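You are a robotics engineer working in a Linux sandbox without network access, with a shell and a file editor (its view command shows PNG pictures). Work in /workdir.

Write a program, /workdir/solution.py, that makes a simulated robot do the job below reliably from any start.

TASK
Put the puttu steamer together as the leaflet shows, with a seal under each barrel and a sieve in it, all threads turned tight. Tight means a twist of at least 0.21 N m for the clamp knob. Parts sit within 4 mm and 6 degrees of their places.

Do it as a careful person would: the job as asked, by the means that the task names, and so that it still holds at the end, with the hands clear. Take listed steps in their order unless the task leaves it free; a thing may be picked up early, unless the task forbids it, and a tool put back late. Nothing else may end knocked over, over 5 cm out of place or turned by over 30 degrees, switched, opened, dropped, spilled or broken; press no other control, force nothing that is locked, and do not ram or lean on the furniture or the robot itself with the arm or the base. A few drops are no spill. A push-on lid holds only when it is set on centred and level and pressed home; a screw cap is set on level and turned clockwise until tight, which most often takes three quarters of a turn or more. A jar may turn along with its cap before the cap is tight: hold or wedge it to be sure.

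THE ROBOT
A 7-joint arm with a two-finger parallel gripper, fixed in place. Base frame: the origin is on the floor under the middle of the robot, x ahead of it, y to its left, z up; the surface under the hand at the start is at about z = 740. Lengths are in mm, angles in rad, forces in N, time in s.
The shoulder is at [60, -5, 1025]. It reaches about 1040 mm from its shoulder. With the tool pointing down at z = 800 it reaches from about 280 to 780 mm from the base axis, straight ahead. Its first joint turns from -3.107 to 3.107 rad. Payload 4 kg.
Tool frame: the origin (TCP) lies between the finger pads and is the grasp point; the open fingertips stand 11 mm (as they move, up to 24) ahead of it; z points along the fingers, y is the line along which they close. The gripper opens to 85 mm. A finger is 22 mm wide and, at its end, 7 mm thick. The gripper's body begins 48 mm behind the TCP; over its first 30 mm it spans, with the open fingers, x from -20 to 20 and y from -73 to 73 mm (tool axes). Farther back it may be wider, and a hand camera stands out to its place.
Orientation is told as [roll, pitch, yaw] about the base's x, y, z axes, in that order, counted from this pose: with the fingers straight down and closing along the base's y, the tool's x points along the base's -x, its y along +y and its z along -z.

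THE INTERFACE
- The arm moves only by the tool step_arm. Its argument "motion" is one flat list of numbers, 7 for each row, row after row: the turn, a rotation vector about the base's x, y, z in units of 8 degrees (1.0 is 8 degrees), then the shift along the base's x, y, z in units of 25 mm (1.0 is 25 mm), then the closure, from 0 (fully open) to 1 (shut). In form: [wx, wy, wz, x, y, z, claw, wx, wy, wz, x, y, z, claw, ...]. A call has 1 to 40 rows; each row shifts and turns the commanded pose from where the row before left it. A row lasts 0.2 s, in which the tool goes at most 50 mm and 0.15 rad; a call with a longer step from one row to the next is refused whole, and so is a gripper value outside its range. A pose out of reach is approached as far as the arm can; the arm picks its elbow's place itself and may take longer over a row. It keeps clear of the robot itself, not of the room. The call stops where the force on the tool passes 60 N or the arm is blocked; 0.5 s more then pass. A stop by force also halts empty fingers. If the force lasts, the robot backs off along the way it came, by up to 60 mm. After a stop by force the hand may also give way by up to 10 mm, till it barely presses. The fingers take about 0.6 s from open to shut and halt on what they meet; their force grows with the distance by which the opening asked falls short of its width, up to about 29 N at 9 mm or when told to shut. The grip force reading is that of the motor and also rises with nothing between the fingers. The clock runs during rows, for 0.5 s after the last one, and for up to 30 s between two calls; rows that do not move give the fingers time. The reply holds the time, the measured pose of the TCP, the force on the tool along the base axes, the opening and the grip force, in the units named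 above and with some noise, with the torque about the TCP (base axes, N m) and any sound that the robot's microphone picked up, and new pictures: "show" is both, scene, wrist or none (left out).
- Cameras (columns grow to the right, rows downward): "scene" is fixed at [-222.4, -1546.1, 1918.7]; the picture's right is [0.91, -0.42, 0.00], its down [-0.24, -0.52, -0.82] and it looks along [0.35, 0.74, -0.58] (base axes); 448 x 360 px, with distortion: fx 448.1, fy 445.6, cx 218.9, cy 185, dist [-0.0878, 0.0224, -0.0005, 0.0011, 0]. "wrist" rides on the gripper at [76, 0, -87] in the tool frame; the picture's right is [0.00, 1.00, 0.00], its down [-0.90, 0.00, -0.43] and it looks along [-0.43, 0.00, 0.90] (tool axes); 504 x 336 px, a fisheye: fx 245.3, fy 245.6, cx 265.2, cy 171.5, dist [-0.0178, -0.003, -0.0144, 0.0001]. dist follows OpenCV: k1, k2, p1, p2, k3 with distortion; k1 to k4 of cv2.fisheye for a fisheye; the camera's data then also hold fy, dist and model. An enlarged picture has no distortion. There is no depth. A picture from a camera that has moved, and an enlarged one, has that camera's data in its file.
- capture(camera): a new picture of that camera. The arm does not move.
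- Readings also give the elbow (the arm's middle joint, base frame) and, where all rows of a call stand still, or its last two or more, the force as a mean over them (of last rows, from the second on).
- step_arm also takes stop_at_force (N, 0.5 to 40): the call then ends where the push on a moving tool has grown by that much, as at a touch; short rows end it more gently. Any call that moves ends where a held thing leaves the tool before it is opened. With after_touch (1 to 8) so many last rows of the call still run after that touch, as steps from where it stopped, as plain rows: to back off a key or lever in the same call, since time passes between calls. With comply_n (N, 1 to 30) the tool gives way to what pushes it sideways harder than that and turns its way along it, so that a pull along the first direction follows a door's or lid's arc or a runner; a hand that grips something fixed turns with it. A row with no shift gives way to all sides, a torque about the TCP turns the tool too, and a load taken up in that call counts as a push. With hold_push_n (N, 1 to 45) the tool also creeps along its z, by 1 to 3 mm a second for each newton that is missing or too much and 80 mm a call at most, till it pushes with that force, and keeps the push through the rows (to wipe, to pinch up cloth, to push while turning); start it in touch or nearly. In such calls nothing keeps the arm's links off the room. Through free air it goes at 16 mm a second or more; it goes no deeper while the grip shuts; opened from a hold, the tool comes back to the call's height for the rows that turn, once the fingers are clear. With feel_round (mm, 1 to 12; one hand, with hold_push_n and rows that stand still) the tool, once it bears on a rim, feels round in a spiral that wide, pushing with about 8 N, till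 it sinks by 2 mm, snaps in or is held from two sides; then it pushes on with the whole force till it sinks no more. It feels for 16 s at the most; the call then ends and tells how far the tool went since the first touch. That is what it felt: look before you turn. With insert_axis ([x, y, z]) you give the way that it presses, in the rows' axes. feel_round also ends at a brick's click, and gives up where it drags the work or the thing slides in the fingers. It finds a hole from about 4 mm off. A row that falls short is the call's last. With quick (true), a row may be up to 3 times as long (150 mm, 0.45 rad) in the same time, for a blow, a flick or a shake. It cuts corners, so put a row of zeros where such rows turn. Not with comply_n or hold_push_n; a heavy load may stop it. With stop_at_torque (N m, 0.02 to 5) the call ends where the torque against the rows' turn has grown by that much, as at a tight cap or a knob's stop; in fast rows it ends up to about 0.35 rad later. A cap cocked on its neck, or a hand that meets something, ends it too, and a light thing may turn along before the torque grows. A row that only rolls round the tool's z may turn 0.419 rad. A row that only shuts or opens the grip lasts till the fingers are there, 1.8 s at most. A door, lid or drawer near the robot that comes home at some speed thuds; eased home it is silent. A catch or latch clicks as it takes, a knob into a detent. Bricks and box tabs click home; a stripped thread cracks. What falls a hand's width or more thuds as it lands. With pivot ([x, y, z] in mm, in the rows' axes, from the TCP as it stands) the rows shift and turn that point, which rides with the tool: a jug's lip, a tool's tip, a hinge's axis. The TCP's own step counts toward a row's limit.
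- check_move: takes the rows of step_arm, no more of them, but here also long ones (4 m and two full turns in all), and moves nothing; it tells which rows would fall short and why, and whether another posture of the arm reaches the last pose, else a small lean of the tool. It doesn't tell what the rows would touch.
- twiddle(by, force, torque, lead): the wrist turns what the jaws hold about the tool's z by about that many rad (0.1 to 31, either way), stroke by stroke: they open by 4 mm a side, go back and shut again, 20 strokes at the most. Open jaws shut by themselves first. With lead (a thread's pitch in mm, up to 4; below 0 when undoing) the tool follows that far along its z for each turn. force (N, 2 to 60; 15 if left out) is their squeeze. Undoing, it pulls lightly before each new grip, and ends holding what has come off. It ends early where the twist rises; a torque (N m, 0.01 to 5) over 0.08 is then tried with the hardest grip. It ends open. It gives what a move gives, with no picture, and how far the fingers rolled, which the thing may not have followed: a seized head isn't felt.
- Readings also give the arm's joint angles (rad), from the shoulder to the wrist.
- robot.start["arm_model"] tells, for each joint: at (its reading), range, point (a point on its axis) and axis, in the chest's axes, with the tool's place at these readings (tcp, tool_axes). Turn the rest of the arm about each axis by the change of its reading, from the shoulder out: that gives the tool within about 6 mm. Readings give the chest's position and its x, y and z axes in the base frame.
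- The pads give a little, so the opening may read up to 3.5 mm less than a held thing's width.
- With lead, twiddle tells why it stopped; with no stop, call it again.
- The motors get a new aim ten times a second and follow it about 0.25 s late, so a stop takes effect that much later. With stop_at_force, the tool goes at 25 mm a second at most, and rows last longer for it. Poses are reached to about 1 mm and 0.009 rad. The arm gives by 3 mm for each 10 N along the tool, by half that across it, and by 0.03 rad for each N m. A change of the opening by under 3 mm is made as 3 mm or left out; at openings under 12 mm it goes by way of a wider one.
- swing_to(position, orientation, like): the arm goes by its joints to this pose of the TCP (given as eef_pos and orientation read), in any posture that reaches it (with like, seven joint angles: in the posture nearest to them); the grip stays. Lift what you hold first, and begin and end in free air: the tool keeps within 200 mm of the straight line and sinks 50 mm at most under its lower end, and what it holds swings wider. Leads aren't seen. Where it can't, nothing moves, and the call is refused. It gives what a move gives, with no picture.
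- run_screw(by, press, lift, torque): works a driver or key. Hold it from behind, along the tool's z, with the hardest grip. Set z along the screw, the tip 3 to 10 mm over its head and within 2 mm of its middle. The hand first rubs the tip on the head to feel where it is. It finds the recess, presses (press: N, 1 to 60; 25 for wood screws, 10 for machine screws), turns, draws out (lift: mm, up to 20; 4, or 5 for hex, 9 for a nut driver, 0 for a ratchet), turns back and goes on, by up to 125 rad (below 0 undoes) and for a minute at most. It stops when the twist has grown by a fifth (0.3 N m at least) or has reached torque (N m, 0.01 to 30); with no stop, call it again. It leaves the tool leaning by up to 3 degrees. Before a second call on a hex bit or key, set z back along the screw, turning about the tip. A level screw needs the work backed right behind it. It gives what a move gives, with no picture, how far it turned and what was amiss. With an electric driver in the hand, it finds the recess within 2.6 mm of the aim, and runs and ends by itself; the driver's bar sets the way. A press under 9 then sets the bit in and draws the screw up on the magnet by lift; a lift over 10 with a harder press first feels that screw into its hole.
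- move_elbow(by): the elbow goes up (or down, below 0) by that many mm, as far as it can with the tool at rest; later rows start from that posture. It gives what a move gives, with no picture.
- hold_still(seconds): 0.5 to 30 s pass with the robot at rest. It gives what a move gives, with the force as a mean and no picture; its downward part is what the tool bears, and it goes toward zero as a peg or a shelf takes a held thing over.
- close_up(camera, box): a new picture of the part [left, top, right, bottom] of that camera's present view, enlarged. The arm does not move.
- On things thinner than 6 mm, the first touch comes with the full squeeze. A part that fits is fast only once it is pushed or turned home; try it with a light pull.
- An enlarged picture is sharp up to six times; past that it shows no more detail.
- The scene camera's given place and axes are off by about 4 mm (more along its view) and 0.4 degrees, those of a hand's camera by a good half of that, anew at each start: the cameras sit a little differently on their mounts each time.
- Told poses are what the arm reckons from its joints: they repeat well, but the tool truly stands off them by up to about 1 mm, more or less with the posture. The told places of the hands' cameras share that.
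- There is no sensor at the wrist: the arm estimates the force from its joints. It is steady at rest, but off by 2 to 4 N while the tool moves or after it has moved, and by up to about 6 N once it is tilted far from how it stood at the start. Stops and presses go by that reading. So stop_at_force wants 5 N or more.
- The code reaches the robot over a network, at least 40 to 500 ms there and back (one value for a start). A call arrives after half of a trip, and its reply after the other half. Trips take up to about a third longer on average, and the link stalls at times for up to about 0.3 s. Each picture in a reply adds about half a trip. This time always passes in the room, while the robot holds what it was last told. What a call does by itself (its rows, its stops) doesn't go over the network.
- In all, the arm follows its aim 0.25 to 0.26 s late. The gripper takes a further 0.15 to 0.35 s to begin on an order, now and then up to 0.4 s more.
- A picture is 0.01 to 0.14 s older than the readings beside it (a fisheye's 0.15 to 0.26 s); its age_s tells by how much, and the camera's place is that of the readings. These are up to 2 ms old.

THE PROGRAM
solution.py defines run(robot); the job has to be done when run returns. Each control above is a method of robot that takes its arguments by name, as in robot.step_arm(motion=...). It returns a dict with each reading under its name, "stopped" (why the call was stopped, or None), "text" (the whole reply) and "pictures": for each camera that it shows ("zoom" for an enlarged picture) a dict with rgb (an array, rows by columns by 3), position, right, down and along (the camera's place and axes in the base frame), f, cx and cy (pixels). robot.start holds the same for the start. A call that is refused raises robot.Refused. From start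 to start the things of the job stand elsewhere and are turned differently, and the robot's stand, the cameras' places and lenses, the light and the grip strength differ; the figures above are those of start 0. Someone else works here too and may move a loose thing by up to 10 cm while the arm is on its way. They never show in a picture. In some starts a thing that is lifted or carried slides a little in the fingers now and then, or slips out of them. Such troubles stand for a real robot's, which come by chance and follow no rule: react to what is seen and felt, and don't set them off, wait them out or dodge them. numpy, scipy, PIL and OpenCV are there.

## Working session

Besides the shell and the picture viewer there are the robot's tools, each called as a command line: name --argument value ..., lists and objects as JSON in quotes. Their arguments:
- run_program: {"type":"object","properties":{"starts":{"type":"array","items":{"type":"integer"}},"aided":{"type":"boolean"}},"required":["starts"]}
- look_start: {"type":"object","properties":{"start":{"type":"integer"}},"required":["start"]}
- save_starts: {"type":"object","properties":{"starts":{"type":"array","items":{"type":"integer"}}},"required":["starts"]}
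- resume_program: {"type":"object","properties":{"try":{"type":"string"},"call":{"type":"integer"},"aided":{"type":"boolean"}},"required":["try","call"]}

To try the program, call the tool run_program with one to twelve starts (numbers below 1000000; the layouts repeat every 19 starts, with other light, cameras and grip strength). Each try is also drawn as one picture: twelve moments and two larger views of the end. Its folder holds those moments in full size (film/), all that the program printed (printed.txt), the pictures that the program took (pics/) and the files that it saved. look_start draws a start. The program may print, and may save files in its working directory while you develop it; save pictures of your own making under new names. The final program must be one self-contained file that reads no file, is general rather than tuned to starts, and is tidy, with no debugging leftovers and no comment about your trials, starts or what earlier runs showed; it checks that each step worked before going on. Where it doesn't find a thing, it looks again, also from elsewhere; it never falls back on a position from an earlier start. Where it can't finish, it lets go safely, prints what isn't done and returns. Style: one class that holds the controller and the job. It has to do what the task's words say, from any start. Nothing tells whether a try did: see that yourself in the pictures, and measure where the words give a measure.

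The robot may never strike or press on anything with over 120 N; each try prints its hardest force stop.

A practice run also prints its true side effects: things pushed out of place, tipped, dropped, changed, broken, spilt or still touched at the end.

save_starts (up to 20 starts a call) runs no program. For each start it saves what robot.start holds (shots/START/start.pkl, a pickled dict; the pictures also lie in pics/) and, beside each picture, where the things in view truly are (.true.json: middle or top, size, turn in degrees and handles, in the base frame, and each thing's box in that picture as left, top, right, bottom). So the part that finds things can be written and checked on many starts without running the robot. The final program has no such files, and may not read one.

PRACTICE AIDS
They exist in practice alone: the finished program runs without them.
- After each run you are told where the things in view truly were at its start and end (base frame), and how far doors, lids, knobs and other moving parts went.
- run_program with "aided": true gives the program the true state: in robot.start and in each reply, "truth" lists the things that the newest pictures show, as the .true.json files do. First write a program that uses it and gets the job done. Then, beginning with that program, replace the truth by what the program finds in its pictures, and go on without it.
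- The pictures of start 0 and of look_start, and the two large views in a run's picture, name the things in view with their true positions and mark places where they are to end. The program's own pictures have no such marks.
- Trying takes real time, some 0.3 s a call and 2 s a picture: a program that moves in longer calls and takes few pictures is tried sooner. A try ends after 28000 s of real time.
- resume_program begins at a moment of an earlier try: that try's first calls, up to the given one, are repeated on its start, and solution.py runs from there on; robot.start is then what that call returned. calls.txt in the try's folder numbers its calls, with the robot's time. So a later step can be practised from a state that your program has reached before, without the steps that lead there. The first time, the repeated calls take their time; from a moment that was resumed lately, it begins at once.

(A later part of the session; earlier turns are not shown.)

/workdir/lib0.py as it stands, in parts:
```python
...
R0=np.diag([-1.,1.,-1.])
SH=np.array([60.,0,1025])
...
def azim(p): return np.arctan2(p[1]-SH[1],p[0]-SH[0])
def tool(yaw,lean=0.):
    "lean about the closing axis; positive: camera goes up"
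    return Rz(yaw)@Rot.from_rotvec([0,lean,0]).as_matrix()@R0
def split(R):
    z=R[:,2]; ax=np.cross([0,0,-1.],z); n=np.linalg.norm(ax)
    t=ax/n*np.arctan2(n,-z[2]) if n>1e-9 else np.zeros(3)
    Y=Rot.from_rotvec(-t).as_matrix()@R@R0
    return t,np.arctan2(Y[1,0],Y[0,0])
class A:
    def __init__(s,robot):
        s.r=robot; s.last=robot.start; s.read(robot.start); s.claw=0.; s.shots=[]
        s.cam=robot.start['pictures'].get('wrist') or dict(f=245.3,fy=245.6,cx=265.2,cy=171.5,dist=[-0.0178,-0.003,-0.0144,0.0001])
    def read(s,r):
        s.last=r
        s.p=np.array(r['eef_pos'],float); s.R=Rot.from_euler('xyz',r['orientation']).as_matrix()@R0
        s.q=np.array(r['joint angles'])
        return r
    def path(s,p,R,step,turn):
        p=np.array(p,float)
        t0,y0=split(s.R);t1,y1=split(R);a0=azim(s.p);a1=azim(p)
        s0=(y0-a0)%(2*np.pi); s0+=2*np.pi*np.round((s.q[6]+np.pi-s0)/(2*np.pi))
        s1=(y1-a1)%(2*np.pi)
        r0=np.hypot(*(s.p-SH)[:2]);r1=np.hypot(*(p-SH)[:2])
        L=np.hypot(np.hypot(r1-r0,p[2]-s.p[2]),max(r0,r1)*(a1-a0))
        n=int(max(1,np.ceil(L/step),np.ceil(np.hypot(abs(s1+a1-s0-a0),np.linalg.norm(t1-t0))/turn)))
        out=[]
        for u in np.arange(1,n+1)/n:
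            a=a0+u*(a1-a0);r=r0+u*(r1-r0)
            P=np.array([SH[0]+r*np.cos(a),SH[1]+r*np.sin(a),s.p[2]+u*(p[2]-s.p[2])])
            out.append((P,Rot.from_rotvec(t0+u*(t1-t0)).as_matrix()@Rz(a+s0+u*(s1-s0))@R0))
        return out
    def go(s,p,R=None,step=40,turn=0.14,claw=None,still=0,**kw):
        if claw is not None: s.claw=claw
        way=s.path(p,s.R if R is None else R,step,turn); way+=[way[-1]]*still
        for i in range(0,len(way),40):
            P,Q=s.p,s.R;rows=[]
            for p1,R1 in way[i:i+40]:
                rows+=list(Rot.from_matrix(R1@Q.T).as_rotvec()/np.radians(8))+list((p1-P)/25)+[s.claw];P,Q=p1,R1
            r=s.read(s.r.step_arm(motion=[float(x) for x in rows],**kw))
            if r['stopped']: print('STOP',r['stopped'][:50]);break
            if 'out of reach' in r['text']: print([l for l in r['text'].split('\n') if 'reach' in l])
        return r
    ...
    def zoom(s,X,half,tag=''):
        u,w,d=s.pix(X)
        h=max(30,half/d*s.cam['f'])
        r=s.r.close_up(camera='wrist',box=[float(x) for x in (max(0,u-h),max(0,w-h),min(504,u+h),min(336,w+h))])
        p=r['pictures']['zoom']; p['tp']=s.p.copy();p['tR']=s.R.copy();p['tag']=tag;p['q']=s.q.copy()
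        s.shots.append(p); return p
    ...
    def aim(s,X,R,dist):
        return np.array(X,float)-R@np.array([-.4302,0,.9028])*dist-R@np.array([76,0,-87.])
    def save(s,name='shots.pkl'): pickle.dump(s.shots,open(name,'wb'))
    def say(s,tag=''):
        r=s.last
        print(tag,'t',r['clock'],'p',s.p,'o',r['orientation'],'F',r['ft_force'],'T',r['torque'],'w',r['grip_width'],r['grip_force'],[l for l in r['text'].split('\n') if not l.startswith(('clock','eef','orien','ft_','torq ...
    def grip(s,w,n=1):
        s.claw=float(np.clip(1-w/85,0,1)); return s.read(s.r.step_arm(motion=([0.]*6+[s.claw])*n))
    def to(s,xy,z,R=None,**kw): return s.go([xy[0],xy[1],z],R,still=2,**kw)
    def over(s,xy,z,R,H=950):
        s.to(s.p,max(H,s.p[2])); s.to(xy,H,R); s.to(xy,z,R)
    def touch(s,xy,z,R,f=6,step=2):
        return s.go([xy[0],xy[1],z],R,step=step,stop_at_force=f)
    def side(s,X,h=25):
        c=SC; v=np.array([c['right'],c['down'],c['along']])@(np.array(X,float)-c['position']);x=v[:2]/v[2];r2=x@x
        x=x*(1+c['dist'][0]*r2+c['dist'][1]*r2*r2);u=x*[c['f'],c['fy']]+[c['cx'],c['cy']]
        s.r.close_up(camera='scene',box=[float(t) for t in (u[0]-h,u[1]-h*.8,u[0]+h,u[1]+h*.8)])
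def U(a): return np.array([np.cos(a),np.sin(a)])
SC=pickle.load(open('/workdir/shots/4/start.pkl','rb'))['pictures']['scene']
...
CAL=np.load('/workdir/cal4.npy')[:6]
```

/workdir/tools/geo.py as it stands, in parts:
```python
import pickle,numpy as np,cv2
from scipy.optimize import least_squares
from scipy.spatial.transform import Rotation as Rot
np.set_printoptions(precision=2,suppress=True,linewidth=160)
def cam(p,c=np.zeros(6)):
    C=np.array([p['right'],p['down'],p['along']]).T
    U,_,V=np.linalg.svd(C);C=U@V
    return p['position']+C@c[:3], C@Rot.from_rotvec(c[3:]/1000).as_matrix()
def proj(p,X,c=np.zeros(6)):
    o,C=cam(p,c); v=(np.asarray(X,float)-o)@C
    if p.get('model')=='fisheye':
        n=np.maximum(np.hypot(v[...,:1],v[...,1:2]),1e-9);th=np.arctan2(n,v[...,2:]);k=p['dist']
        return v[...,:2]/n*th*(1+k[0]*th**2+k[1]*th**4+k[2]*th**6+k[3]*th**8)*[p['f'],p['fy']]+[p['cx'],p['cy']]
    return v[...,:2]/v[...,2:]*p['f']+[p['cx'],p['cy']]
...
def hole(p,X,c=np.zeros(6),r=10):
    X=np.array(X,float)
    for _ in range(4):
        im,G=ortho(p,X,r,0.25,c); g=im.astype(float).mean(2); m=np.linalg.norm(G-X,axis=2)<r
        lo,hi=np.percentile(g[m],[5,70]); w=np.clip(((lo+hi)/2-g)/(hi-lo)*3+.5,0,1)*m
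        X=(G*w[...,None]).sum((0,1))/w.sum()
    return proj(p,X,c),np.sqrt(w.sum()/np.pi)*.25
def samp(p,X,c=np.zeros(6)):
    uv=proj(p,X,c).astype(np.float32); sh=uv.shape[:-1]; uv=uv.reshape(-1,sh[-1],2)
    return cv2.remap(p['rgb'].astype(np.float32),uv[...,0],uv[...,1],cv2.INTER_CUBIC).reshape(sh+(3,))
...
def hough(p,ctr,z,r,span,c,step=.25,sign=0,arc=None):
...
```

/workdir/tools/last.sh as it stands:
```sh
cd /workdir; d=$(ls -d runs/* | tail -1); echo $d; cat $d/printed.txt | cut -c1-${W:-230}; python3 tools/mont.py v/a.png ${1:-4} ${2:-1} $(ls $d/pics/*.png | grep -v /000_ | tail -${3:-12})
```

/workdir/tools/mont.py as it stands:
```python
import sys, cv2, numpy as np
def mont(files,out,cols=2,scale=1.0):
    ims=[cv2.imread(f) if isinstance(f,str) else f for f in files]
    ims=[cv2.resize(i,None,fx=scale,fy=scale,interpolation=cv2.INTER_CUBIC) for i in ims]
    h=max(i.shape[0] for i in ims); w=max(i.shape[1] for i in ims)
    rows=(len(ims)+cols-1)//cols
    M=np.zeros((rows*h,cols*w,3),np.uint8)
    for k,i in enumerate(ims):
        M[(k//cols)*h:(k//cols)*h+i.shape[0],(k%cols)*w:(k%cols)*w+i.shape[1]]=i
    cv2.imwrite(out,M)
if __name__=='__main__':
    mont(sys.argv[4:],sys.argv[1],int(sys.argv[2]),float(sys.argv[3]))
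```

run_program --starts '[4]'

```text
start 4: the program ran to its end; ended at 57 s after 34 calls; force stops 0; side effects: pt deck is still touched; picture: runs/007_start4/film.png
truly, at the start (base frame, mm): boiler gasket middle [577.0, -329.0, 744.0], turned 172.0 degrees; nozzle deck middle [560.0, 191.0, 755.0], turned -91.0 degrees; vent weight middle [371.0, 212.0, 756.0], turned 160.0 degrees; nozzle seal middle [369.0, 137.0, 744.0], turned 163.0 degrees; puttu barrel middle [479.0, 375.0, 808.0], turned -70.0 degrees; barrel sieve middle [537.0, -533.0, 792.0], turned -80.0 degrees; barrel lid middle [381.0, -296.0, 756.0], turned 68.0 degrees; nozzle seal middle [388.0, 290.0, 744.0], turned 167.0 degrees; puttu barrel middle [593.0, 441.0, 808.0], turned 10.0 degrees; barrel sieve middle [452.0, -609.0, 792.0], turned -9.0 degrees; barrel lid middle [602.0, -628.0, 756.0], turned 87.0 degrees; nozzle seal middle [373.0, 449.0, 744.0], turned -66.0 degrees; puttu barrel middle [763.0, 327.0, 808.0], turned 39.0 degrees; barrel sieve middle [672.0, -494.0, 792.0], turned 45.0 degrees; barrel lid middle [371.0, -626.0, 756.0], turned 82.0 degrees; clamp knob middle [345.0, -464.0, 751.0], turned -9.0 degrees
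truly, at the end (base frame, mm): boiler gasket middle [550.0, -72.0, 821.0], turned 177.0 degrees; nozzle deck middle [560.0, 191.0, 886.0], turned -90.0 degrees; vent weight middle [371.0, 212.0, 756.0], turned 160.0 degrees; nozzle seal middle [369.0, 137.0, 744.0], turned 163.0 degrees; puttu barrel middle [479.0, 375.0, 808.0], turned -70.0 degrees; barrel lid middle [381.0, -296.0, 756.0], turned 68.0 degrees; nozzle seal middle [388.0, 290.0, 744.0], turned 167.0 degrees; puttu barrel middle [593.0, 441.0, 808.0], turned 10.0 degrees; barrel sieve middle [452.0, -609.0, 792.0], turned -9.0 degrees; nozzle seal middle [373.0, 449.0, 744.0], turned -66.0 degrees; puttu barrel middle [763.0, 327.0, 808.0], turned 39.0 degrees; barrel lid middle [371.0, -626.0, 756.0], turned 82.0 degrees; puttu boiler middle [538.0, -70.0, 792.0], turned -90.0 degrees; steamer leaflet middle [896.0, 22.0, 873.0], turned -91.0 degrees
[ 584.   -326.55] 0.21142891 [ 577.3 -238.9  900.2]
[550.45 -70.43] 0.11578465 [542.8  18.3 853.7]
STOP stopped in row 11: the force on the tool changed b
touch t 27.3 p [542.5  18.6 844.3] o [0.001, -0.002, -3.142] F [0.1, 1.3, 0.8] T [-0.18, -0.03, 0.11] w 8.2 41.6 []
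(array([549.99, -68.39]), np.float32(0.24791537))
at t 44.9 p [573.3 191.2 769.9] o [-0.002, -0.002, 2.077] F [1.2, 1.6, 1.4] T [-0.27, 0.14, 0.01] w 24.4 0.1 ['mean force: [1.24, 1.27, 1.51]']
shut t 48.0 p [573.2 191.1 769.9] o [0.006, 0.0, 2.077] F [0.8, 0.5, 1.0] T [-0.06, 0.08, 0.1] w 7.9 41.1 ['mean force: [1.11, 0.9, 1.13]']
up t 52.5 p [573.2 192.4 800. ] o [-0.004, 0.005, 2.075] F [0.6, 0.4, -3.3] T [0.03, -0.04, 0.09] w 7.9 42.1 ['mean force: [0.62, 0.35, -3.25]']
```

```bash
bash /workdir/tools/last.sh 3 1 6 >/dev/null
```

```text
(no output)
```

View /workdir/v/a.png

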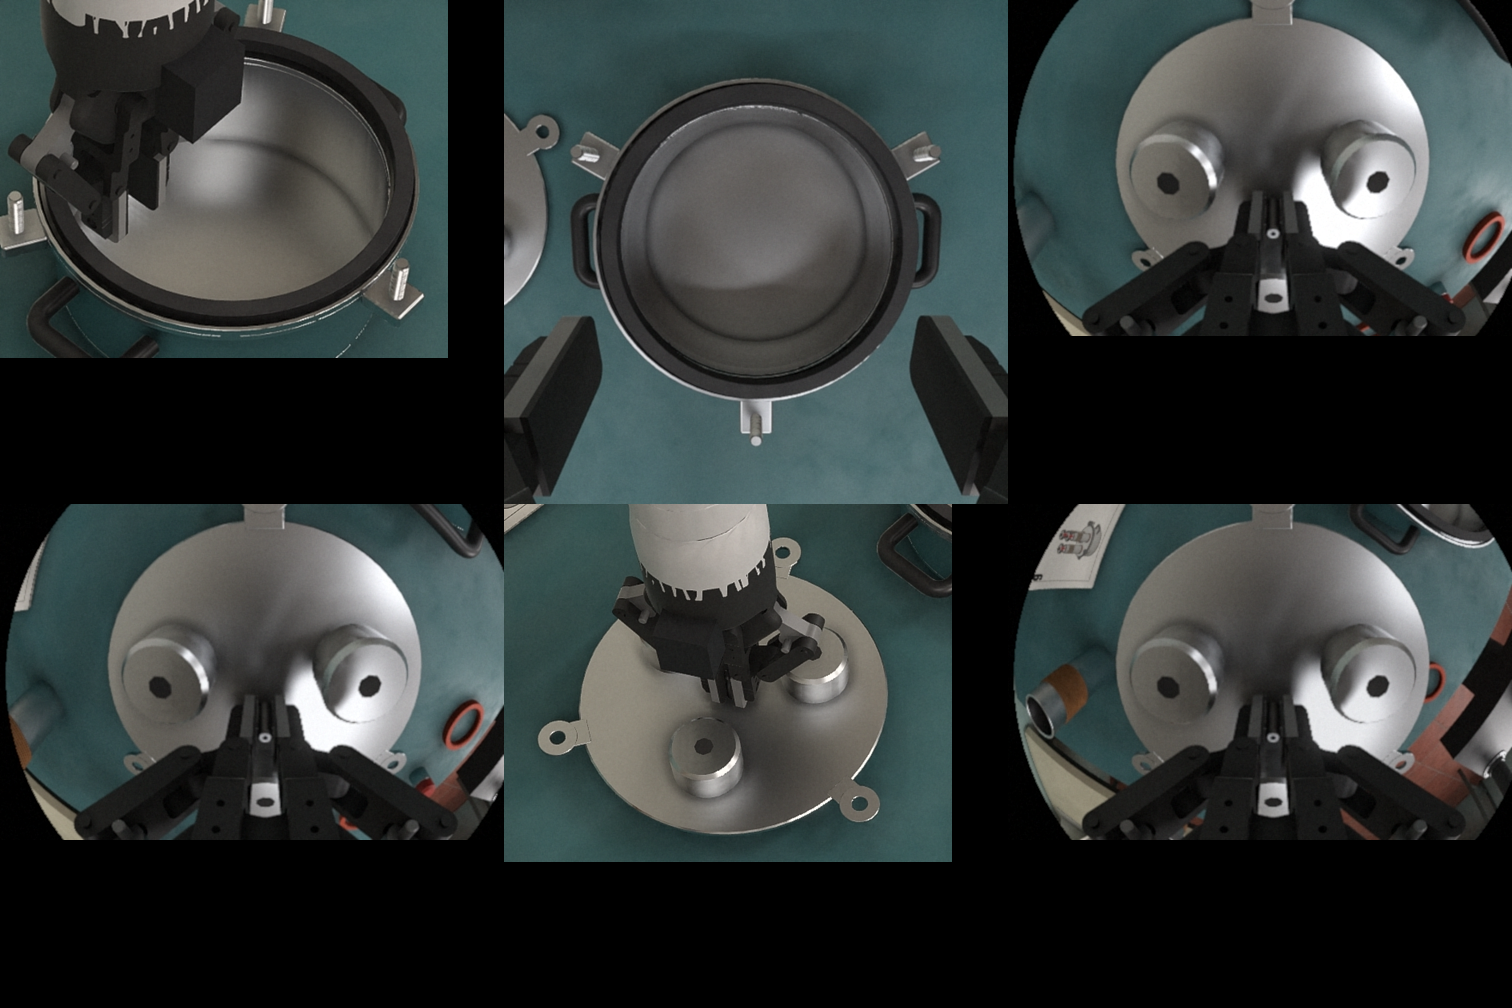

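```bash
cd /workdir; ls runs/007_start4/pics | grep png | tr '\n' ' '; cat >> tools/geo.py <<'E'
import json
def load(f):
    p=json.load(open(f.replace('.png','.json')));p['rgb']=cv2.imread(f)[:,:,::-1].copy()
    for k in ('position','right','down','along'):p[k]=np.array(p[k])
    return p
def ringfit(p,x0,circ,c,free=range(5),wins=(3,1.5,1),arc=None,draw=None):
    "x=(x,y,z,tx,ty); circ=(r,dz,sign)"
    x=np.array(x0,float);a=np.linspace(0,2*np.pi,120,endpoint=False) if arc is None else arc;free=list(free)
    u=np.stack([np.cos(a),np.sin(a),0*a],-1)
    def pts(x,r,dz): return (u*r+[0,0,dz])@Rot.from_rotvec([x[3]/1000,x[4]/1000,0]).as_matrix().T+x[:3]
    for w in wins:
        obs=[]
        for r,dz,sg in circ:
            t=np.linspace(-w,w,31);X=np.stack([pts(x,r+q,dz) for q in t],1)
            D=np.diff(np.log(samp(p,X,c).clip(0)+8),axis=1);g=sg*D.mean(2) if sg else np.linalg.norm(D,axis=2);k=g.argmax(1);i=np.arange(len(a))
            o=proj(p,(X[i,k]+X[i,k+1])/2,c);n=proj(p,X[:,-1],c)-proj(p,X[:,0],c);tg=proj(p,np.roll(X[:,15],1,0),c)-proj(p,np.roll(X[:,15],-1,0),c)
            n=np.stack([tg[:,1],-tg[:,0]],1);n/=np.linalg.norm(n,axis=1,keepdims=True)
            obs.append((o,n,(g.max(1)/(2*w/30)>.1)&(k>0)&(k<29)))
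        def res(v):
            y=x.copy();y[free]=v
            return np.concatenate([((proj(p,pts(y,r,dz),c)-o)*n).sum(1)[ok] for (r,dz,sg),(o,n,ok) in zip(circ,obs)])
        r=least_squares(res,x[free],loss='cauchy',f_scale=.4);x[free]=r.x
    if draw is not None:
        im=cv2.resize(p['rgb'][:,:,::-1],None,fx=2,fy=2,interpolation=cv2.INTER_CUBIC)
        for (rr,dz,sg),(o,n,ok) in zip(circ,obs):
            for q in proj(p,pts(x,rr,dz),c): cv2.circle(im,tuple(np.round(q*2+.5).astype(int)),1,(0,255,255),-1)
            for q in o[ok]: cv2.circle(im,tuple(np.round(q*2+.5).astype(int)),1,(0,0,255),-1)
        draw.append(im)
    return x,np.median(abs(r.fun)),len(r.fun)
E
cat > tools/m3.py <<'E'
import sys,glob; sys.path.insert(0,'tools')
from geo import *
from mont import mont
c=np.load('cal4.npy')[:6];F=sorted(glob.glob('runs/007_start4/pics/*wrist.png'))[1:];d=[]
p=load(F[0]);print(p['position']);print(ringfit(p,[584,-326.5,882,0,0],[(95,0,1),(85,0,-1),(85,-9,-1)],c,draw=d))
p=load(F[1]);print(p['position']);print(ringfit(p,[550,-70.4,835.5,0,0],[(95,0,1),(85,0,-1),(85,-9,-1)],c,draw=d))
mont(d,'v/a.png',2,.8)
E
python3 tools/m3.py
```

```text
000_scene.png 000_wrist.png 010_wrist.png 014_wrist.png 018_zoom.png 021_zoom.png 025_zoom.png 035_wrist.png 039_wrist.png 040_zoom.png 043_wrist.png [ 652.8 -238.2  986.3]
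(array([ 584.31, -327.15,  881.65,  -23.18,   13.38]), np.float64(0.5118118135832532), 199)
[618.   19.1 940.5]
(array([551.04, -70.28, 834.16, -33.63,  18.28]), np.float64(0.49847268652567733), 192)
```

View /workdir/v/a.png

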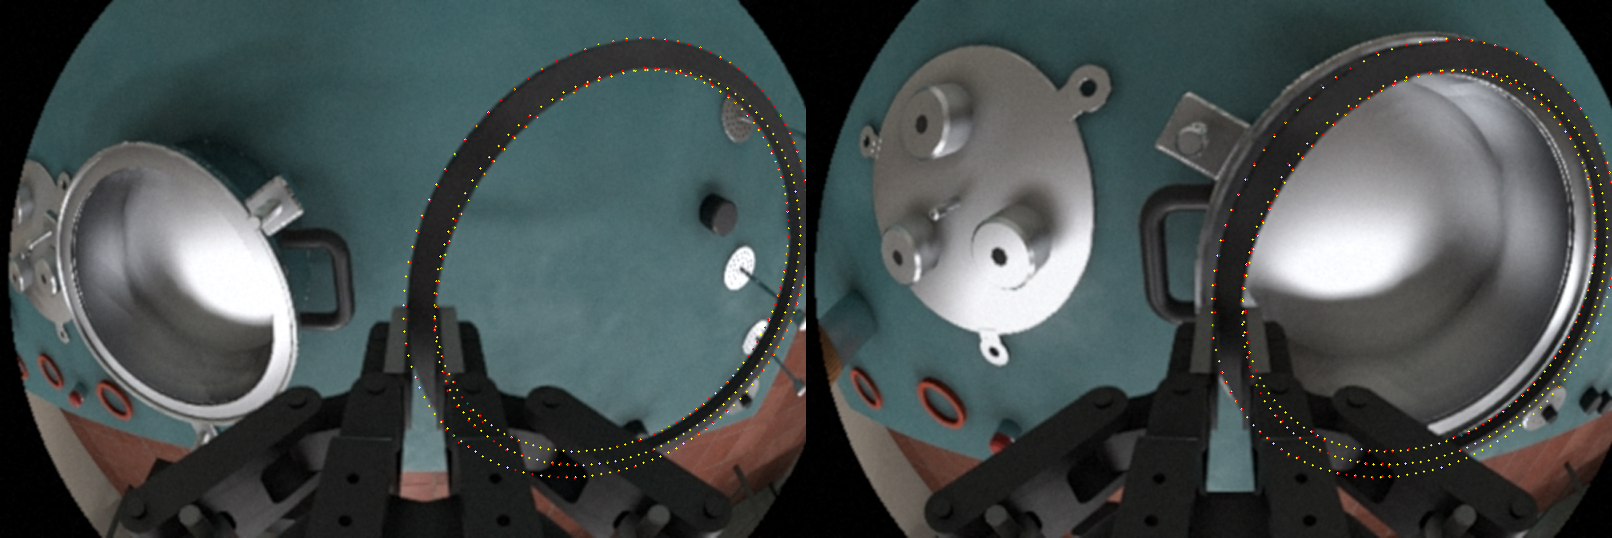

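```bash
cd /workdir; python3 - <<'E'
s=open('tools/geo.py').read()
s=s.replace("""    def pts(x,r,dz): return (u*r+[0,0,dz])@""","""    o0=cam(p,c)[0]
    def pts(x,r,dz):
        if isinstance(dz,tuple): dz=np.where(dz[2]*((o0-x[:3]-u*r)*u).sum(1)>0,dz[1],dz[0])
        return (u*r+np.array([0,0,1.])*np.reshape(dz,(-1,1)))@""")
open('tools/geo.py','w').write(s)
E
cat > tools/m3.py <<'E'
import sys,glob; sys.path.insert(0,'tools')
from geo import *
from mont import mont
c=np.load('cal4.npy')[:6];F=sorted(glob.glob('runs/007_start4/pics/*wrist.png'))[1:];d=[]
M=[(95,(0,-9,1),1),(85,(0,-9,-1),-1)];arc=np.radians(np.linspace(-120,70,100))
p=load(F[0]);print(p['position']);print(ringfit(p,[584,-326.5,882,0,0],M,c,draw=d,arc=arc,wins=(5,4,2,1)))
p=load(F[1]);print(p['position']);print(ringfit(p,[550,-70.4,835.5,0,0],M,c,draw=d,arc=arc,wins=(5,4,2,1)))
p=load('runs/007_start4/pics/025_zoom.png');print(ringfit(p,[550,-71,824.5,0,0],M[:1],c,wins=(3,2,1)))
mont(d,'v/a.png',2,.7)
E
python3 tools/m3.py
```

```text
[ 652.8 -238.2  986.3]
(array([ 585.39, -330.46,  875.49,  -76.42,   -0.3 ]), np.float64(0.42304508794387485), 166)
[618.   19.1 940.5]
(array([549.52, -65.84, 834.78, -62.22, -33.82]), np.float64(0.45611444907513454), 136)
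(array([548.92, -70.39, 828.88, -16.17, -63.11]), np.float64(0.22043937967426747), 119)
```

View /workdir/v/a.png

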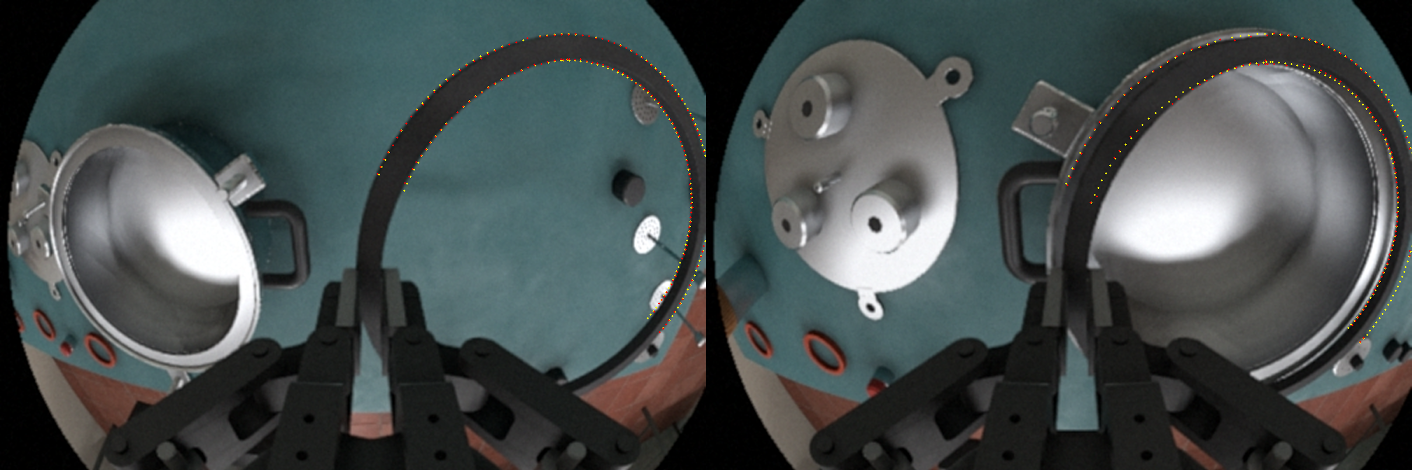

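```bash
cd /workdir; cat > exp.py <<'E'
def run(robot):
    a=A(robot)
    R=tool(2.3); a.go([520,30,950],R,still=2)
    C=np.array([[0,1,0],[-.9028,0,-.4302],[-.4302,0,.9028]]).T
    def rep(tag,pic=False):
        s=f"{tag} p {a.p} o {np.array(a.last['orientation'])*1000} F {a.last['ft_force']}"
        if pic:
            p=robot.capture(camera='wrist'); p=p['pictures']['wrist'];o,Q=geo.cam(p);Q=Q@C.T
            s+=f" cam {o} o {Rot.from_matrix(Q@R0).as_euler('xyz')*1000}"
        print(s)
    def row(v): a.read(robot.step_arm(motion=[float(x) for x in v]+[0.]))
    for i in range(4): row([0]*6); rep('zero',True)
    print(robot.capture(camera='wrist')['text'])
    for i in range(6): row([0,0,0,.2/25,0,0]); rep('x+.2')
    for i in range(6): row([0,0,0,-.2/25,0,0]); rep('x-.2')
    for i in range(5): row([0,0,0,0,.2/25,0]); rep('y+.2')
    for i in range(5): row([0,0,0,0,-.2/25,0]); rep('y-.2')
    for i in range(5): row([0,0,.002/np.radians(8),0,0,0]); rep('yaw+2',True)
    for i in range(5): row([0,0,-.002/np.radians(8),0,0,0]); rep('yaw-2',True)
    for i in range(6): row([0,0,0,0,0,-.2]); rep('z-5',True)
    for i in range(3): row([0,0,0,0,0,.4]); rep('z+10',True)
E
cat lib0.py exp.py > solution.py
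```

```text
(no output)
```

run_program --starts '[4]'

```text
start 4: the program ran to its end; ended at 55 s after 70 calls; force stops 0; side effects: none; picture: runs/008_start4/film.png
truly, at the start (base frame, mm): boiler gasket middle [577.0, -329.0, 744.0], turned 172.0 degrees; nozzle deck middle [560.0, 191.0, 755.0], turned -91.0 degrees; vent weight middle [371.0, 212.0, 756.0], turned 160.0 degrees; nozzle seal middle [369.0, 137.0, 744.0], turned 163.0 degrees; puttu barrel middle [479.0, 375.0, 808.0], turned -70.0 degrees; barrel sieve middle [537.0, -533.0, 792.0], turned -80.0 degrees; barrel lid middle [381.0, -296.0, 756.0], turned 68.0 degrees; nozzle seal middle [388.0, 290.0, 744.0], turned 167.0 degrees; puttu barrel middle [593.0, 441.0, 808.0], turned 10.0 degrees; barrel sieve middle [452.0, -609.0, 792.0], turned -9.0 degrees; barrel lid middle [602.0, -628.0, 756.0], turned 87.0 degrees; nozzle seal middle [373.0, 449.0, 744.0], turned -66.0 degrees; puttu barrel middle [763.0, 327.0, 808.0], turned 39.0 degrees; barrel sieve middle [672.0, -494.0, 792.0], turned 45.0 degrees; barrel lid middle [371.0, -626.0, 756.0], turned 82.0 degrees; clamp knob middle [345.0, -464.0, 751.0], turned -9.0 degrees
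truly, at the end (base frame, mm): boiler gasket middle [577.0, -329.0, 744.0], turned 172.0 degrees; nozzle deck middle [560.0, 191.0, 755.0], turned -91.0 degrees; vent weight middle [371.0, 212.0, 756.0], turned 160.0 degrees; nozzle seal middle [369.0, 137.0, 744.0], turned 163.0 degrees; puttu barrel middle [479.0, 375.0, 808.0], turned -70.0 degrees; barrel sieve middle [537.0, -533.0, 792.0], turned -80.0 degrees; barrel lid middle [381.0, -296.0, 756.0], turned 68.0 degrees; nozzle seal middle [388.0, 290.0, 744.0], turned 167.0 degrees; puttu barrel middle [593.0, 441.0, 808.0], turned 10.0 degrees; barrel sieve middle [452.0, -609.0, 792.0], turned -9.0 degrees; barrel lid middle [602.0, -628.0, 756.0], turned 87.0 degrees; nozzle seal middle [373.0, 449.0, 744.0], turned -66.0 degrees; puttu barrel middle [763.0, 327.0, 808.0], turned 39.0 degrees; barrel sieve middle [672.0, -494.0, 792.0], turned 45.0 degrees; barrel lid middle [371.0, -626.0, 756.0], turned 82.0 degrees; clamp knob middle [345.0, -464.0, 751.0], turned -9.0 degrees
o [  -1.   -2. 2299.] F [0.7, 0.0, 0.6]
y-.2 p [520.   30.8 949.4] o [  -1.   -2. 2299.] F [0.5, 0.1, 0.6]
y-.2 p [520.   30.7 949.4] o [  -1.   -2. 2299.] F [0.6, 0.0, 0.7]
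yaw+2 p [520.   30.7 949.4] o [  -1.   -2. 2299.] F [0.8, 0.1, 0.8] cam [ 570.1  -25.6 1035.7] o [  -1.15    0.47 2296.91]
yaw+2 p [520.   30.7 949.4] o [  -1.   -2. 2299.] F [0.6, -0.1, 0.7] cam [ 570.1  -25.6 1035.7] o [  -1.15    0.51 2296.91]
yaw+2 p [520.   30.1 949.4] o [  -2.   -2. 2307.] F [0.9, 0.6, 1.4] cam [ 570.8  -25.6 1035.8] o [  -1.5     0.31 2305.89]
yaw+2 p [520.   30.2 949.4] o [  -2.   -2. 2307.] F [0.8, 0.4, 1.1] cam [ 570.8  -25.7 1035.7] o [  -1.37    0.22 2305.74]
yaw+2 p [520.   30.2 949.4] o [  -2.   -2. 2307.] F [0.7, 0.6, 1.2] cam [ 570.8  -25.7 1035.7] o [  -1.41    0.3  2305.72]
yaw-2 p [520.   30.2 949.4] o [  -2.   -2. 2307.] F [0.9, 0.6, 1.3] cam [ 570.8  -25.7 1035.7] o [  -1.41    0.3  2305.69]
yaw-2 p [520.   30.2 949.4] o [  -2.   -2. 2307.] F [0.9, 0.6, 1.3] cam [ 570.8  -25.7 1035.8] o [  -1.41    0.3  2305.72]
yaw-2 p [520.   30.2 949.4] o [  -2.   -2. 2307.] F [1.0, 0.5, 1.3] cam [ 570.8  -25.7 1035.8] o [  -1.42    0.31 2305.76]
yaw-2 p [520.   30.2 949.4] o [  -2.   -2. 2307.] F [0.9, 0.6, 1.2] cam [ 570.8  -25.7 1035.8] o [  -1.41    0.3  2305.69]
yaw-2 p [520.   30.3 949.4] o [  -2.   -2. 2298.] F [0.5, 0.7, 1.4] cam [ 570.   -26.3 1035.8] o [  -1.37    0.54 2297.26]
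z-5 p [520.2  30.1 944.4] o [  -2.   -2. 2298.] F [0.4, 0.9, 1.9] cam [ 570.   -26.  1030.6] o [  -1.01    0.47 2297.11]
z-5 p [520.3  30.1 939.2] o [  -2.   -2. 2298.] F [0.7, 1.0, 1.2] cam [ 570.3  -26.2 1025.4] o [  -1.05    0.1  2296.92]
z-5 p [519.8  29.5 934.3] o [  -2.   -2. 2296.] F [3.1, 0.8, 2.8] cam [ 569.7  -26.1 1020.6] o [  -0.81    0.08 2296.92]
z-5 p [520.   30.2 928.8] o [  -2.   -2. 2298.] F [1.2, 0.4, 1.6] cam [ 570.1  -26.3 1015.4] o [  -1.22    0.42 2297.36]
z-5 p [519.7  30.2 924.2] o [  -2.   -2. 2298.] F [0.8, -0.1, 1.6] cam [ 569.9  -26.1 1010.6] o [  -0.81   -0.26 2297.07]
z-5 p [520.4  30.3 919.2] o [  -2.    0. 2298.] F [1.6, -0.2, 1.4] cam [ 570.2  -26.  1005.6] o [  -1.4     0.36 2297.36]
z+10 p [519.8  30.2 929. ] o [  -2.    0. 2298.] F [1.4, 0.1, 0.6] cam [ 569.8  -26.  1015.5] o [  -1.81    0.57 2297.11]
z+10 p [519.4  29.9 939.2] o [  -2.    0. 2298.] F [0.4, 0.5, 0.0] cam [ 569.5  -26.1 1025.2] o [  -1.52    0.7  2297.48]
z+10 p [519.7  29.9 949.6] o [  -2.    0. 2298.] F [1.4, -0.7, 1.5] cam [ 569.6  -26.4 1035.9] o [  -1.75    0.75 2296.84]
```

```bash
cd /workdir; head -32 runs/008*/printed.txt
```

```text
zero p [519.8  30.  949.3] o [  -1.   -2. 2299.] F [0.8, 1.1, 1.5] cam [ 569.8  -26.  1035.5] o [  -1.28    0.06 2297.16]
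zero p [519.8  30.  949.2] o [  -1.   -2. 2299.] F [0.9, 1.0, 1.5] cam [ 569.8  -26.  1035.5] o [  -1.24   -0.01 2297.17]
zero p [519.8  30.  949.2] o [  -1.   -2. 2299.] F [0.9, 1.1, 1.4] cam [ 569.8  -26.  1035.5] o [  -1.23    0.06 2297.16]
zero p [519.8  30.  949.2] o [  -1.   -2. 2299.] F [0.9, 1.0, 1.3] cam [ 569.8  -26.  1035.5] o [  -1.24   -0.01 2297.17]
taken
x+.2 p [519.8  30.  949.2] o [  -1.   -2. 2299.] F [0.8, 1.1, 1.5]
x+.2 p [519.8  30.  949.2] o [  -1.   -2. 2299.] F [0.8, 0.8, 1.4]
x+.2 p [519.8  30.  949.2] o [  -1.   -2. 2299.] F [0.7, 1.2, 1.5]
x+.2 p [520.9  30.  949.1] o [  -1.   -2. 2299.] F [0.3, 0.1, 0.2]
x+.2 p [520.9  30.  949.2] o [  -1.    0. 2299.] F [0.4, 0.1, 0.3]
x+.2 p [520.9  30.  949.2] o [  -1.   -2. 2299.] F [0.3, 0.2, 0.2]
x-.2 p [520.9  30.  949.2] o [  -1.   -2. 2299.] F [0.4, 0.1, 0.2]
x-.2 p [520.9  30.  949.2] o [  -1.   -2. 2299.] F [0.4, 0.1, 0.2]
x-.2 p [520.9  30.  949.2] o [  -1.   -2. 2299.] F [0.3, 0.2, 0.3]
x-.2 p [520.9  30.  949.2] o [  -1.   -2. 2299.] F [0.4, 0.3, 0.3]
x-.2 p [520.9  30.  949.2] o [  -1.   -2. 2299.] F [0.2, 0.1, 0.2]
x-.2 p [520.9  30.  949.2] o [  -1.   -2. 2299.] F [0.3, 0.0, 0.1]
y+.2 p [520.9  30.  949.2] o [  -1.   -2. 2299.] F [0.2, 0.1, 0.1]
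y+.2 p [520.   30.8 949.5] o [  -1.    0. 2299.] F [0.6, 0.1, 0.6]
y+.2 p [520.   30.8 949.4] o [  -1.   -2. 2299.] F [0.5, 0.0, 0.5]
y+.2 p [520.   30.7 949.4] o [  -1.   -2. 2299.] F [0.5, 0.1, 0.6]
y+.2 p [520.   30.7 949.4] o [  -1.   -2. 2299.] F [0.6, 0.1, 0.6]
y-.2 p [520.   30.8 949.4] o [  -1.   -2. 2299.] F [0.6, 0.1, 0.6]
y-.2 p [520.   30.8 949.4] o [  -1.   -2. 2299.] F [0.7, 0.2, 0.6]
y-.2 p [520.   30.7 949.4] o [  -1.   -2. 2299.] F [0.7, 0.0, 0.6]
y-.2 p [520.   30.8 949.4] o [  -1.   -2. 2299.] F [0.5, 0.1, 0.6]
y-.2 p [520.   30.7 949.4] o [  -1.   -2. 2299.] F [0.6, 0.0, 0.7]
yaw+2 p [520.   30.7 949.4] o [  -1.   -2. 2299.] F [0.8, 0.1, 0.8] cam [ 570.1  -25.6 1035.7] o [  -1.15    0.47 2296.91]
yaw+2 p [520.   30.7 949.4] o [  -1.   -2. 2299.] F [0.6, -0.1, 0.7] cam [ 570.1  -25.6 1035.7] o [  -1.15    0.51 2296.91]
yaw+2 p [520.   30.1 949.4] o [  -2.   -2. 2307.] F [0.9, 0.6, 1.4] cam [ 570.8  -25.6 1035.8] o [  -1.5     0.31 2305.89]
yaw+2 p [520.   30.2 949.4] o [  -2.   -2. 2307.] F [0.8, 0.4, 1.1] cam [ 570.8  -25.7 1035.7] o [  -1.37    0.22 2305.74]
yaw+2 p [520.   30.2 949.4] o [  -2.   -2. 2307.] F [0.7, 0.6, 1.2] cam [ 570.8  -25.7 1035.7] o [  -1.41    0.3  2305.72]
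```

```bash
cd /workdir; python3 - <<'E'
s=open('lib0.py').read()
s=s.replace("s.claw=0.; s.shots=[]","s.claw=0.; s.shots=[]; s.ap=s.p.copy(); s.aR=s.R.copy()")
s=s.replace("split(s.R);t1,y1=split(R);a0=azim(s.p)","split(s.aR);t1,y1=split(R);a0=azim(s.ap)").replace("r0=np.hypot(*(s.p-SH)[:2])","r0=np.hypot(*(s.ap-SH)[:2])").replace("s.p[2]+u*(p[2]-s.p[2])","s.ap[2]+u*(p[2]-s.ap[2])").replace("p[2]-s.p[2]),max","p[2]-s.ap[2]),max")
s=s.replace("s.R if R is None else R,step,turn); way","s.aR if R is None else R,step,turn); way").replace("P,Q=s.p,s.R;rows=[]","P,Q=s.ap,s.aR;rows=[]")
s=s.replace("""            if r['stopped']: print""","""            s.ap,s.aR=P.copy(),Q
            if r['stopped']: s.ap[2]=s.p[2]
            elif not kw:
                e=s.p-s.ap; s.ap+=e*(1 if np.linalg.norm(e)>1.5 else .2)
                e=Rot.from_matrix(s.R@s.aR.T).as_rotvec(); s.aR=Rot.from_rotvec(e*(1 if np.linalg.norm(e)>.015 else .2)).as_matrix()@s.aR
            if r['stopped']: print""")
s=s.replace("s.to(s.p,max(H,s.p[2]))","s.to(s.ap,max(H,s.p[2]))")
s=s.replace("def U(a)","""    def sync(s,r): s.read(r); s.ap=s.p.copy(); s.aR=s.R.copy(); return r
    def cap(s): 
        p=s.r.capture(camera='wrist')['pictures']['wrist']; p['tp']=s.p.copy(); s.shots.append(p); return p
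def U(a)""")
s+='''
from scipy.optimize import least_squares
def deckpose(p,x0):
    "x=(x,y,z of nozzle tops,tx,ty,ear angle)"
    def pts(x): return np.array([[*(53.35*U(x[5]+np.pi/3+k*2*np.pi/3)),0] for k in range(3)])@Rot.from_rotvec([x[3],x[4],0]).as_matrix().T+x[:3]
    obs=np.array([geo.hole(p,X,CAL,r=8.5)[0] for X in pts(np.array(x0))])
    r=least_squares(lambda x:(geo.proj(p,pts(x),CAL)-obs).ravel(),x0,x_scale=[1,1,1,.01,.01,.01]); return r.x
'''
open('lib0.py','w').write(s)
E
cat > exp.py <<'E'
def run(robot):
    a=A(robot)
    G=np.array([576.6,-329.0]);B=np.array([549.74,-69.89]);D=np.array([573.11,191.45])
    R=tool(np.pi)
    a.grip(30)
    g=G+90*U(np.pi/2)
    a.over(g,800,R); a.to(g,740+24.3+3,R,step=10); a.grip(0); dz=749-a.p[2]
    a.to(g,900,R,step=20)
    p=a.cap()
    c,sc=geo.hough(p,G,a.p[2]+dz,[(95,1),(85,-1)],12,CAL); print(c,sc,a.p)
    dx=c[0]-a.p[0]
    b=B-[dx,-np.sqrt(90.2**2-dx**2)]
    a.to(b,900,R,step=20);a.to(b,852,R,step=10)
    a.touch(b,835,R,f=6,step=1); a.say('touch')
    a.grip(20); a.to(b,900,R,step=10); a.side([*B,820],35)
    a.grip(85);R=tool(np.pi,0.3);a.go(a.aim([*B,820],R,280),R,still=2);p=a.zoom([*B,820],130,'g')
    print(geo.hough(p,B,823.5,[(95,1)],5,CAL))
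    ea=np.pi-0.0142+2*np.pi/3
    R=tool(ea+np.pi); a.grip(25)
    a.over(D,800,R); a.to(D,744+24.3+2,R,step=10); a.grip(0); dz=770-a.p[2]
    a.to(D,900,R,step=10); a.to(B,900,R,step=15);a.to(B,880,R,step=10)
    t=np.array([*B,877.]);z=877
    for i in range(3):
        p=a.cap(); x=deckpose(p,[*a.p[:2],a.p[2]+dz,0,0,ea]); want=np.array([*B,843+26+6,0,0,np.pi*5/3])
        e=want-x; print('deck err',e[:3],e[3:]*1000,a.p-a.ap)
        if i<2:
            Q=Rot.from_rotvec(e[3:]).as_matrix(); P=a.p+e[:3];R=Q@a.R
            a.go(P+[0,0,3],R); a.go(P,R,still=2)
    a.touch(a.ap,a.p[2]-40,R,f=8,step=1); a.say('deck down'); a.side([*B,820],40)
    p=a.cap(); print(deckpose(p,[*a.p[:2],a.p[2]+dz,0,0,ea]))
    a.grip(25); a.to(a.ap,930)
    # knob
    K=np.array([344.25,-463.5]); a.grip(50); R=tool(azim([*K,0])+np.pi)
    a.over(K,800,R); a.to(K,740+23.5+4,R,step=10); a.grip(0); a.say('knob'); dz=a.p[2]-740
    S=B+112.7*U(np.pi); R=tool(azim([*S,0])+np.pi)
    a.over(S,843+dz+15,R); a.zoom(a.p+[0,0,-15],35); a.to(S,843+dz+4)
    a.touch(S,827+dz,R,f=6,step=1); a.say('knob down'); print('bottom',a.p[2]-dz); a.zoom(a.p+[0,0,-15],35); a.side([*S,850],25)
    a.save()
E
cat lib0.py exp.py > solution.py
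```

```text
(no output)
```

run_program --starts '[4]'

```text
start 4: the program ran to its end; ended at 94 s after 52 calls; force stops 0; side effects: pt knob0 is still touched; picture: runs/009_start4/film.png
truly, at the start (base frame, mm): boiler gasket middle [577.0, -329.0, 744.0], turned 172.0 degrees; nozzle deck middle [560.0, 191.0, 755.0], turned -91.0 degrees; vent weight middle [371.0, 212.0, 756.0], turned 160.0 degrees; nozzle seal middle [369.0, 137.0, 744.0], turned 163.0 degrees; puttu barrel middle [479.0, 375.0, 808.0], turned -70.0 degrees; barrel sieve middle [537.0, -533.0, 792.0], turned -80.0 degrees; barrel lid middle [381.0, -296.0, 756.0], turned 68.0 degrees; nozzle seal middle [388.0, 290.0, 744.0], turned 167.0 degrees; puttu barrel middle [593.0, 441.0, 808.0], turned 10.0 degrees; barrel sieve middle [452.0, -609.0, 792.0], turned -9.0 degrees; barrel lid middle [602.0, -628.0, 756.0], turned 87.0 degrees; nozzle seal middle [373.0, 449.0, 744.0], turned -66.0 degrees; puttu barrel middle [763.0, 327.0, 808.0], turned 39.0 degrees; barrel sieve middle [672.0, -494.0, 792.0], turned 45.0 degrees; barrel lid middle [371.0, -626.0, 756.0], turned 82.0 degrees; clamp knob middle [345.0, -464.0, 751.0], turned -9.0 degrees
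truly, at the end (base frame, mm): boiler gasket middle [550.0, -71.0, 819.0], turned 177.0 degrees; nozzle deck middle [536.0, -71.0, 839.0], turned -90.0 degrees; vent weight middle [371.0, 212.0, 756.0], turned 160.0 degrees; nozzle seal middle [369.0, 137.0, 744.0], turned 163.0 degrees; puttu barrel middle [479.0, 375.0, 808.0], turned -70.0 degrees; barrel sieve middle [537.0, -533.0, 792.0], turned -80.0 degrees; barrel lid middle [381.0, -296.0, 756.0], turned 68.0 degrees; nozzle seal middle [388.0, 290.0, 744.0], turned 167.0 degrees; puttu barrel middle [593.0, 441.0, 808.0], turned 10.0 degrees; barrel sieve middle [452.0, -609.0, 792.0], turned -9.0 degrees; barrel lid middle [602.0, -628.0, 756.0], turned 87.0 degrees; nozzle seal middle [373.0, 449.0, 744.0], turned -66.0 degrees; puttu barrel middle [763.0, 327.0, 808.0], turned 39.0 degrees; barrel lid middle [371.0, -626.0, 756.0], turned 82.0 degrees; clamp knob middle [438.0, -70.0, 854.0], turned 39.0 degrees; clamp knob middle [363.0, -407.0, 751.0], turned 34.0 degrees
[ 584.9  -327.85] 0.20308919 [ 576.9 -239.2  901. ]
STOP stopped in row 13: the force on the tool changed b
touch t 26.0 p [542.1  19.9 844.4] o [0.0, 0.0, 3.138] F [-0.1, 1.3, 1.3] T [-0.13, -0.11, 0.03] w 8.2 42.3 []
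(array([549.49, -68.7 ]), np.float32(0.25293684))
deck err [ 0.94 -0.29 -1.88] [-14.66  29.12  32.24] [-0.03  0.07 -0.16]
deck err [ 0.4  -0.31  0.12] [-7.98 13.57  9.1 ] [-0.19  0.23 -0.02]
deck err [-0.64 -0.14 -0.55] [-0.57  6.95  6.49] [0.08 0.33 0.3 ]
STOP stopped in row 29: the force on the tool changed b
deck down t 66.9 p [550.4 -70.2 855.7] o [0.026, -0.003, 2.122] F [-0.6, 0.7, 0.2] T [0.24, -0.26, 0.12] w 7.9 42.3 []
[549.08 -70.8  853.37   0.04  -0.1    5.18]
knob t 82.6 p [ 344.3 -463.3  767.2] o [0.002, 0.0, 2.117] F [0.3, 0.7, 2.0] T [-0.11, 0.08, 0.01] w 30.0 41.5 ['mean force: [0.28, 0.61, 1.95]']
STOP stopped in row 7: the force on the tool changed by
knob down t 93.8 p [437.5 -69.8 870.5] o [-0.002, 0.002, 2.962] F [1.2, 1.0, -0.1] T [-0.05, 0.18, 0.11] w 30.0 41.8 []
bottom 843.3
```

```bash
bash /workdir/tools/last.sh 4 .8 8 >/dev/null; tail -3 /workdir/runs/009*/calls.txt
```

```text
50 93.8 s step_arm
51 94.0 s close_up
52 94.3 s close_up
```

View /workdir/v/a.png

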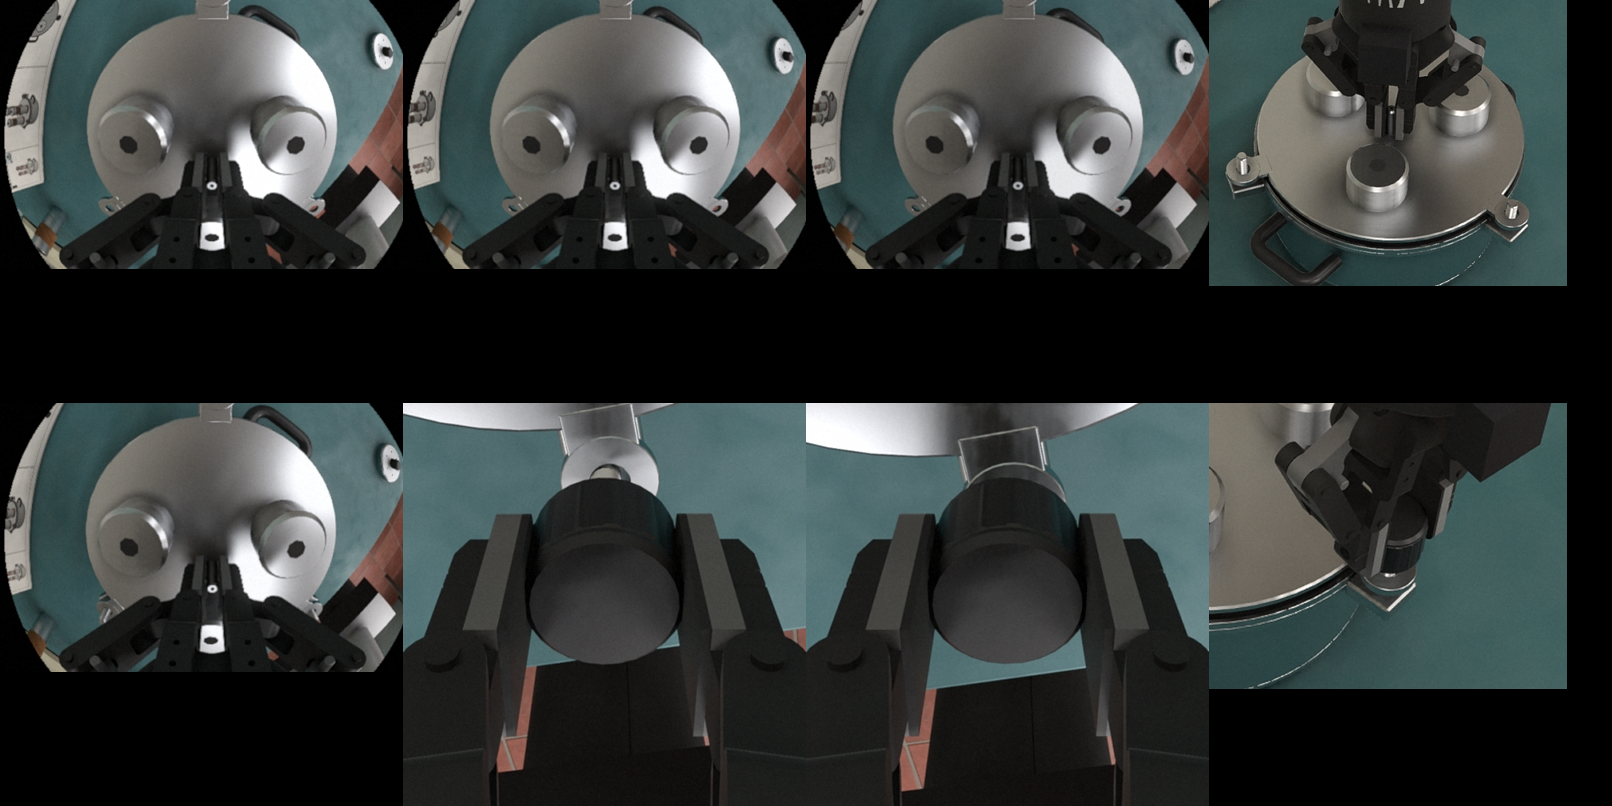

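```bash
cd /workdir; cat > exp.py <<'E'
def run(robot):
    a=A(robot) if 'eef_pos' in robot.start else None
    print(robot.start.keys())
    a.claw=1.
    for i in range(3):
        a.sync(robot.step_arm(motion=[0,0,-.2/np.radians(8),0,0,0,1]*4,hold_push_n=5,stop_at_torque=0.15)); a.say('turn'); print(a.q[6],a.last['text'].split('\n')[-1])
    a.side(a.p+[0,0,-20],20)
    for i in range(3):
        a.sync(robot.twiddle(by=6.28,force=30,torque=0.3,lead=1.5)); a.say('tw');print(a.q[6])
        a.side(a.p+[0,0,-20],20)
E
cat lib0.py exp.py > solution.py
```

```text
(no output)
```

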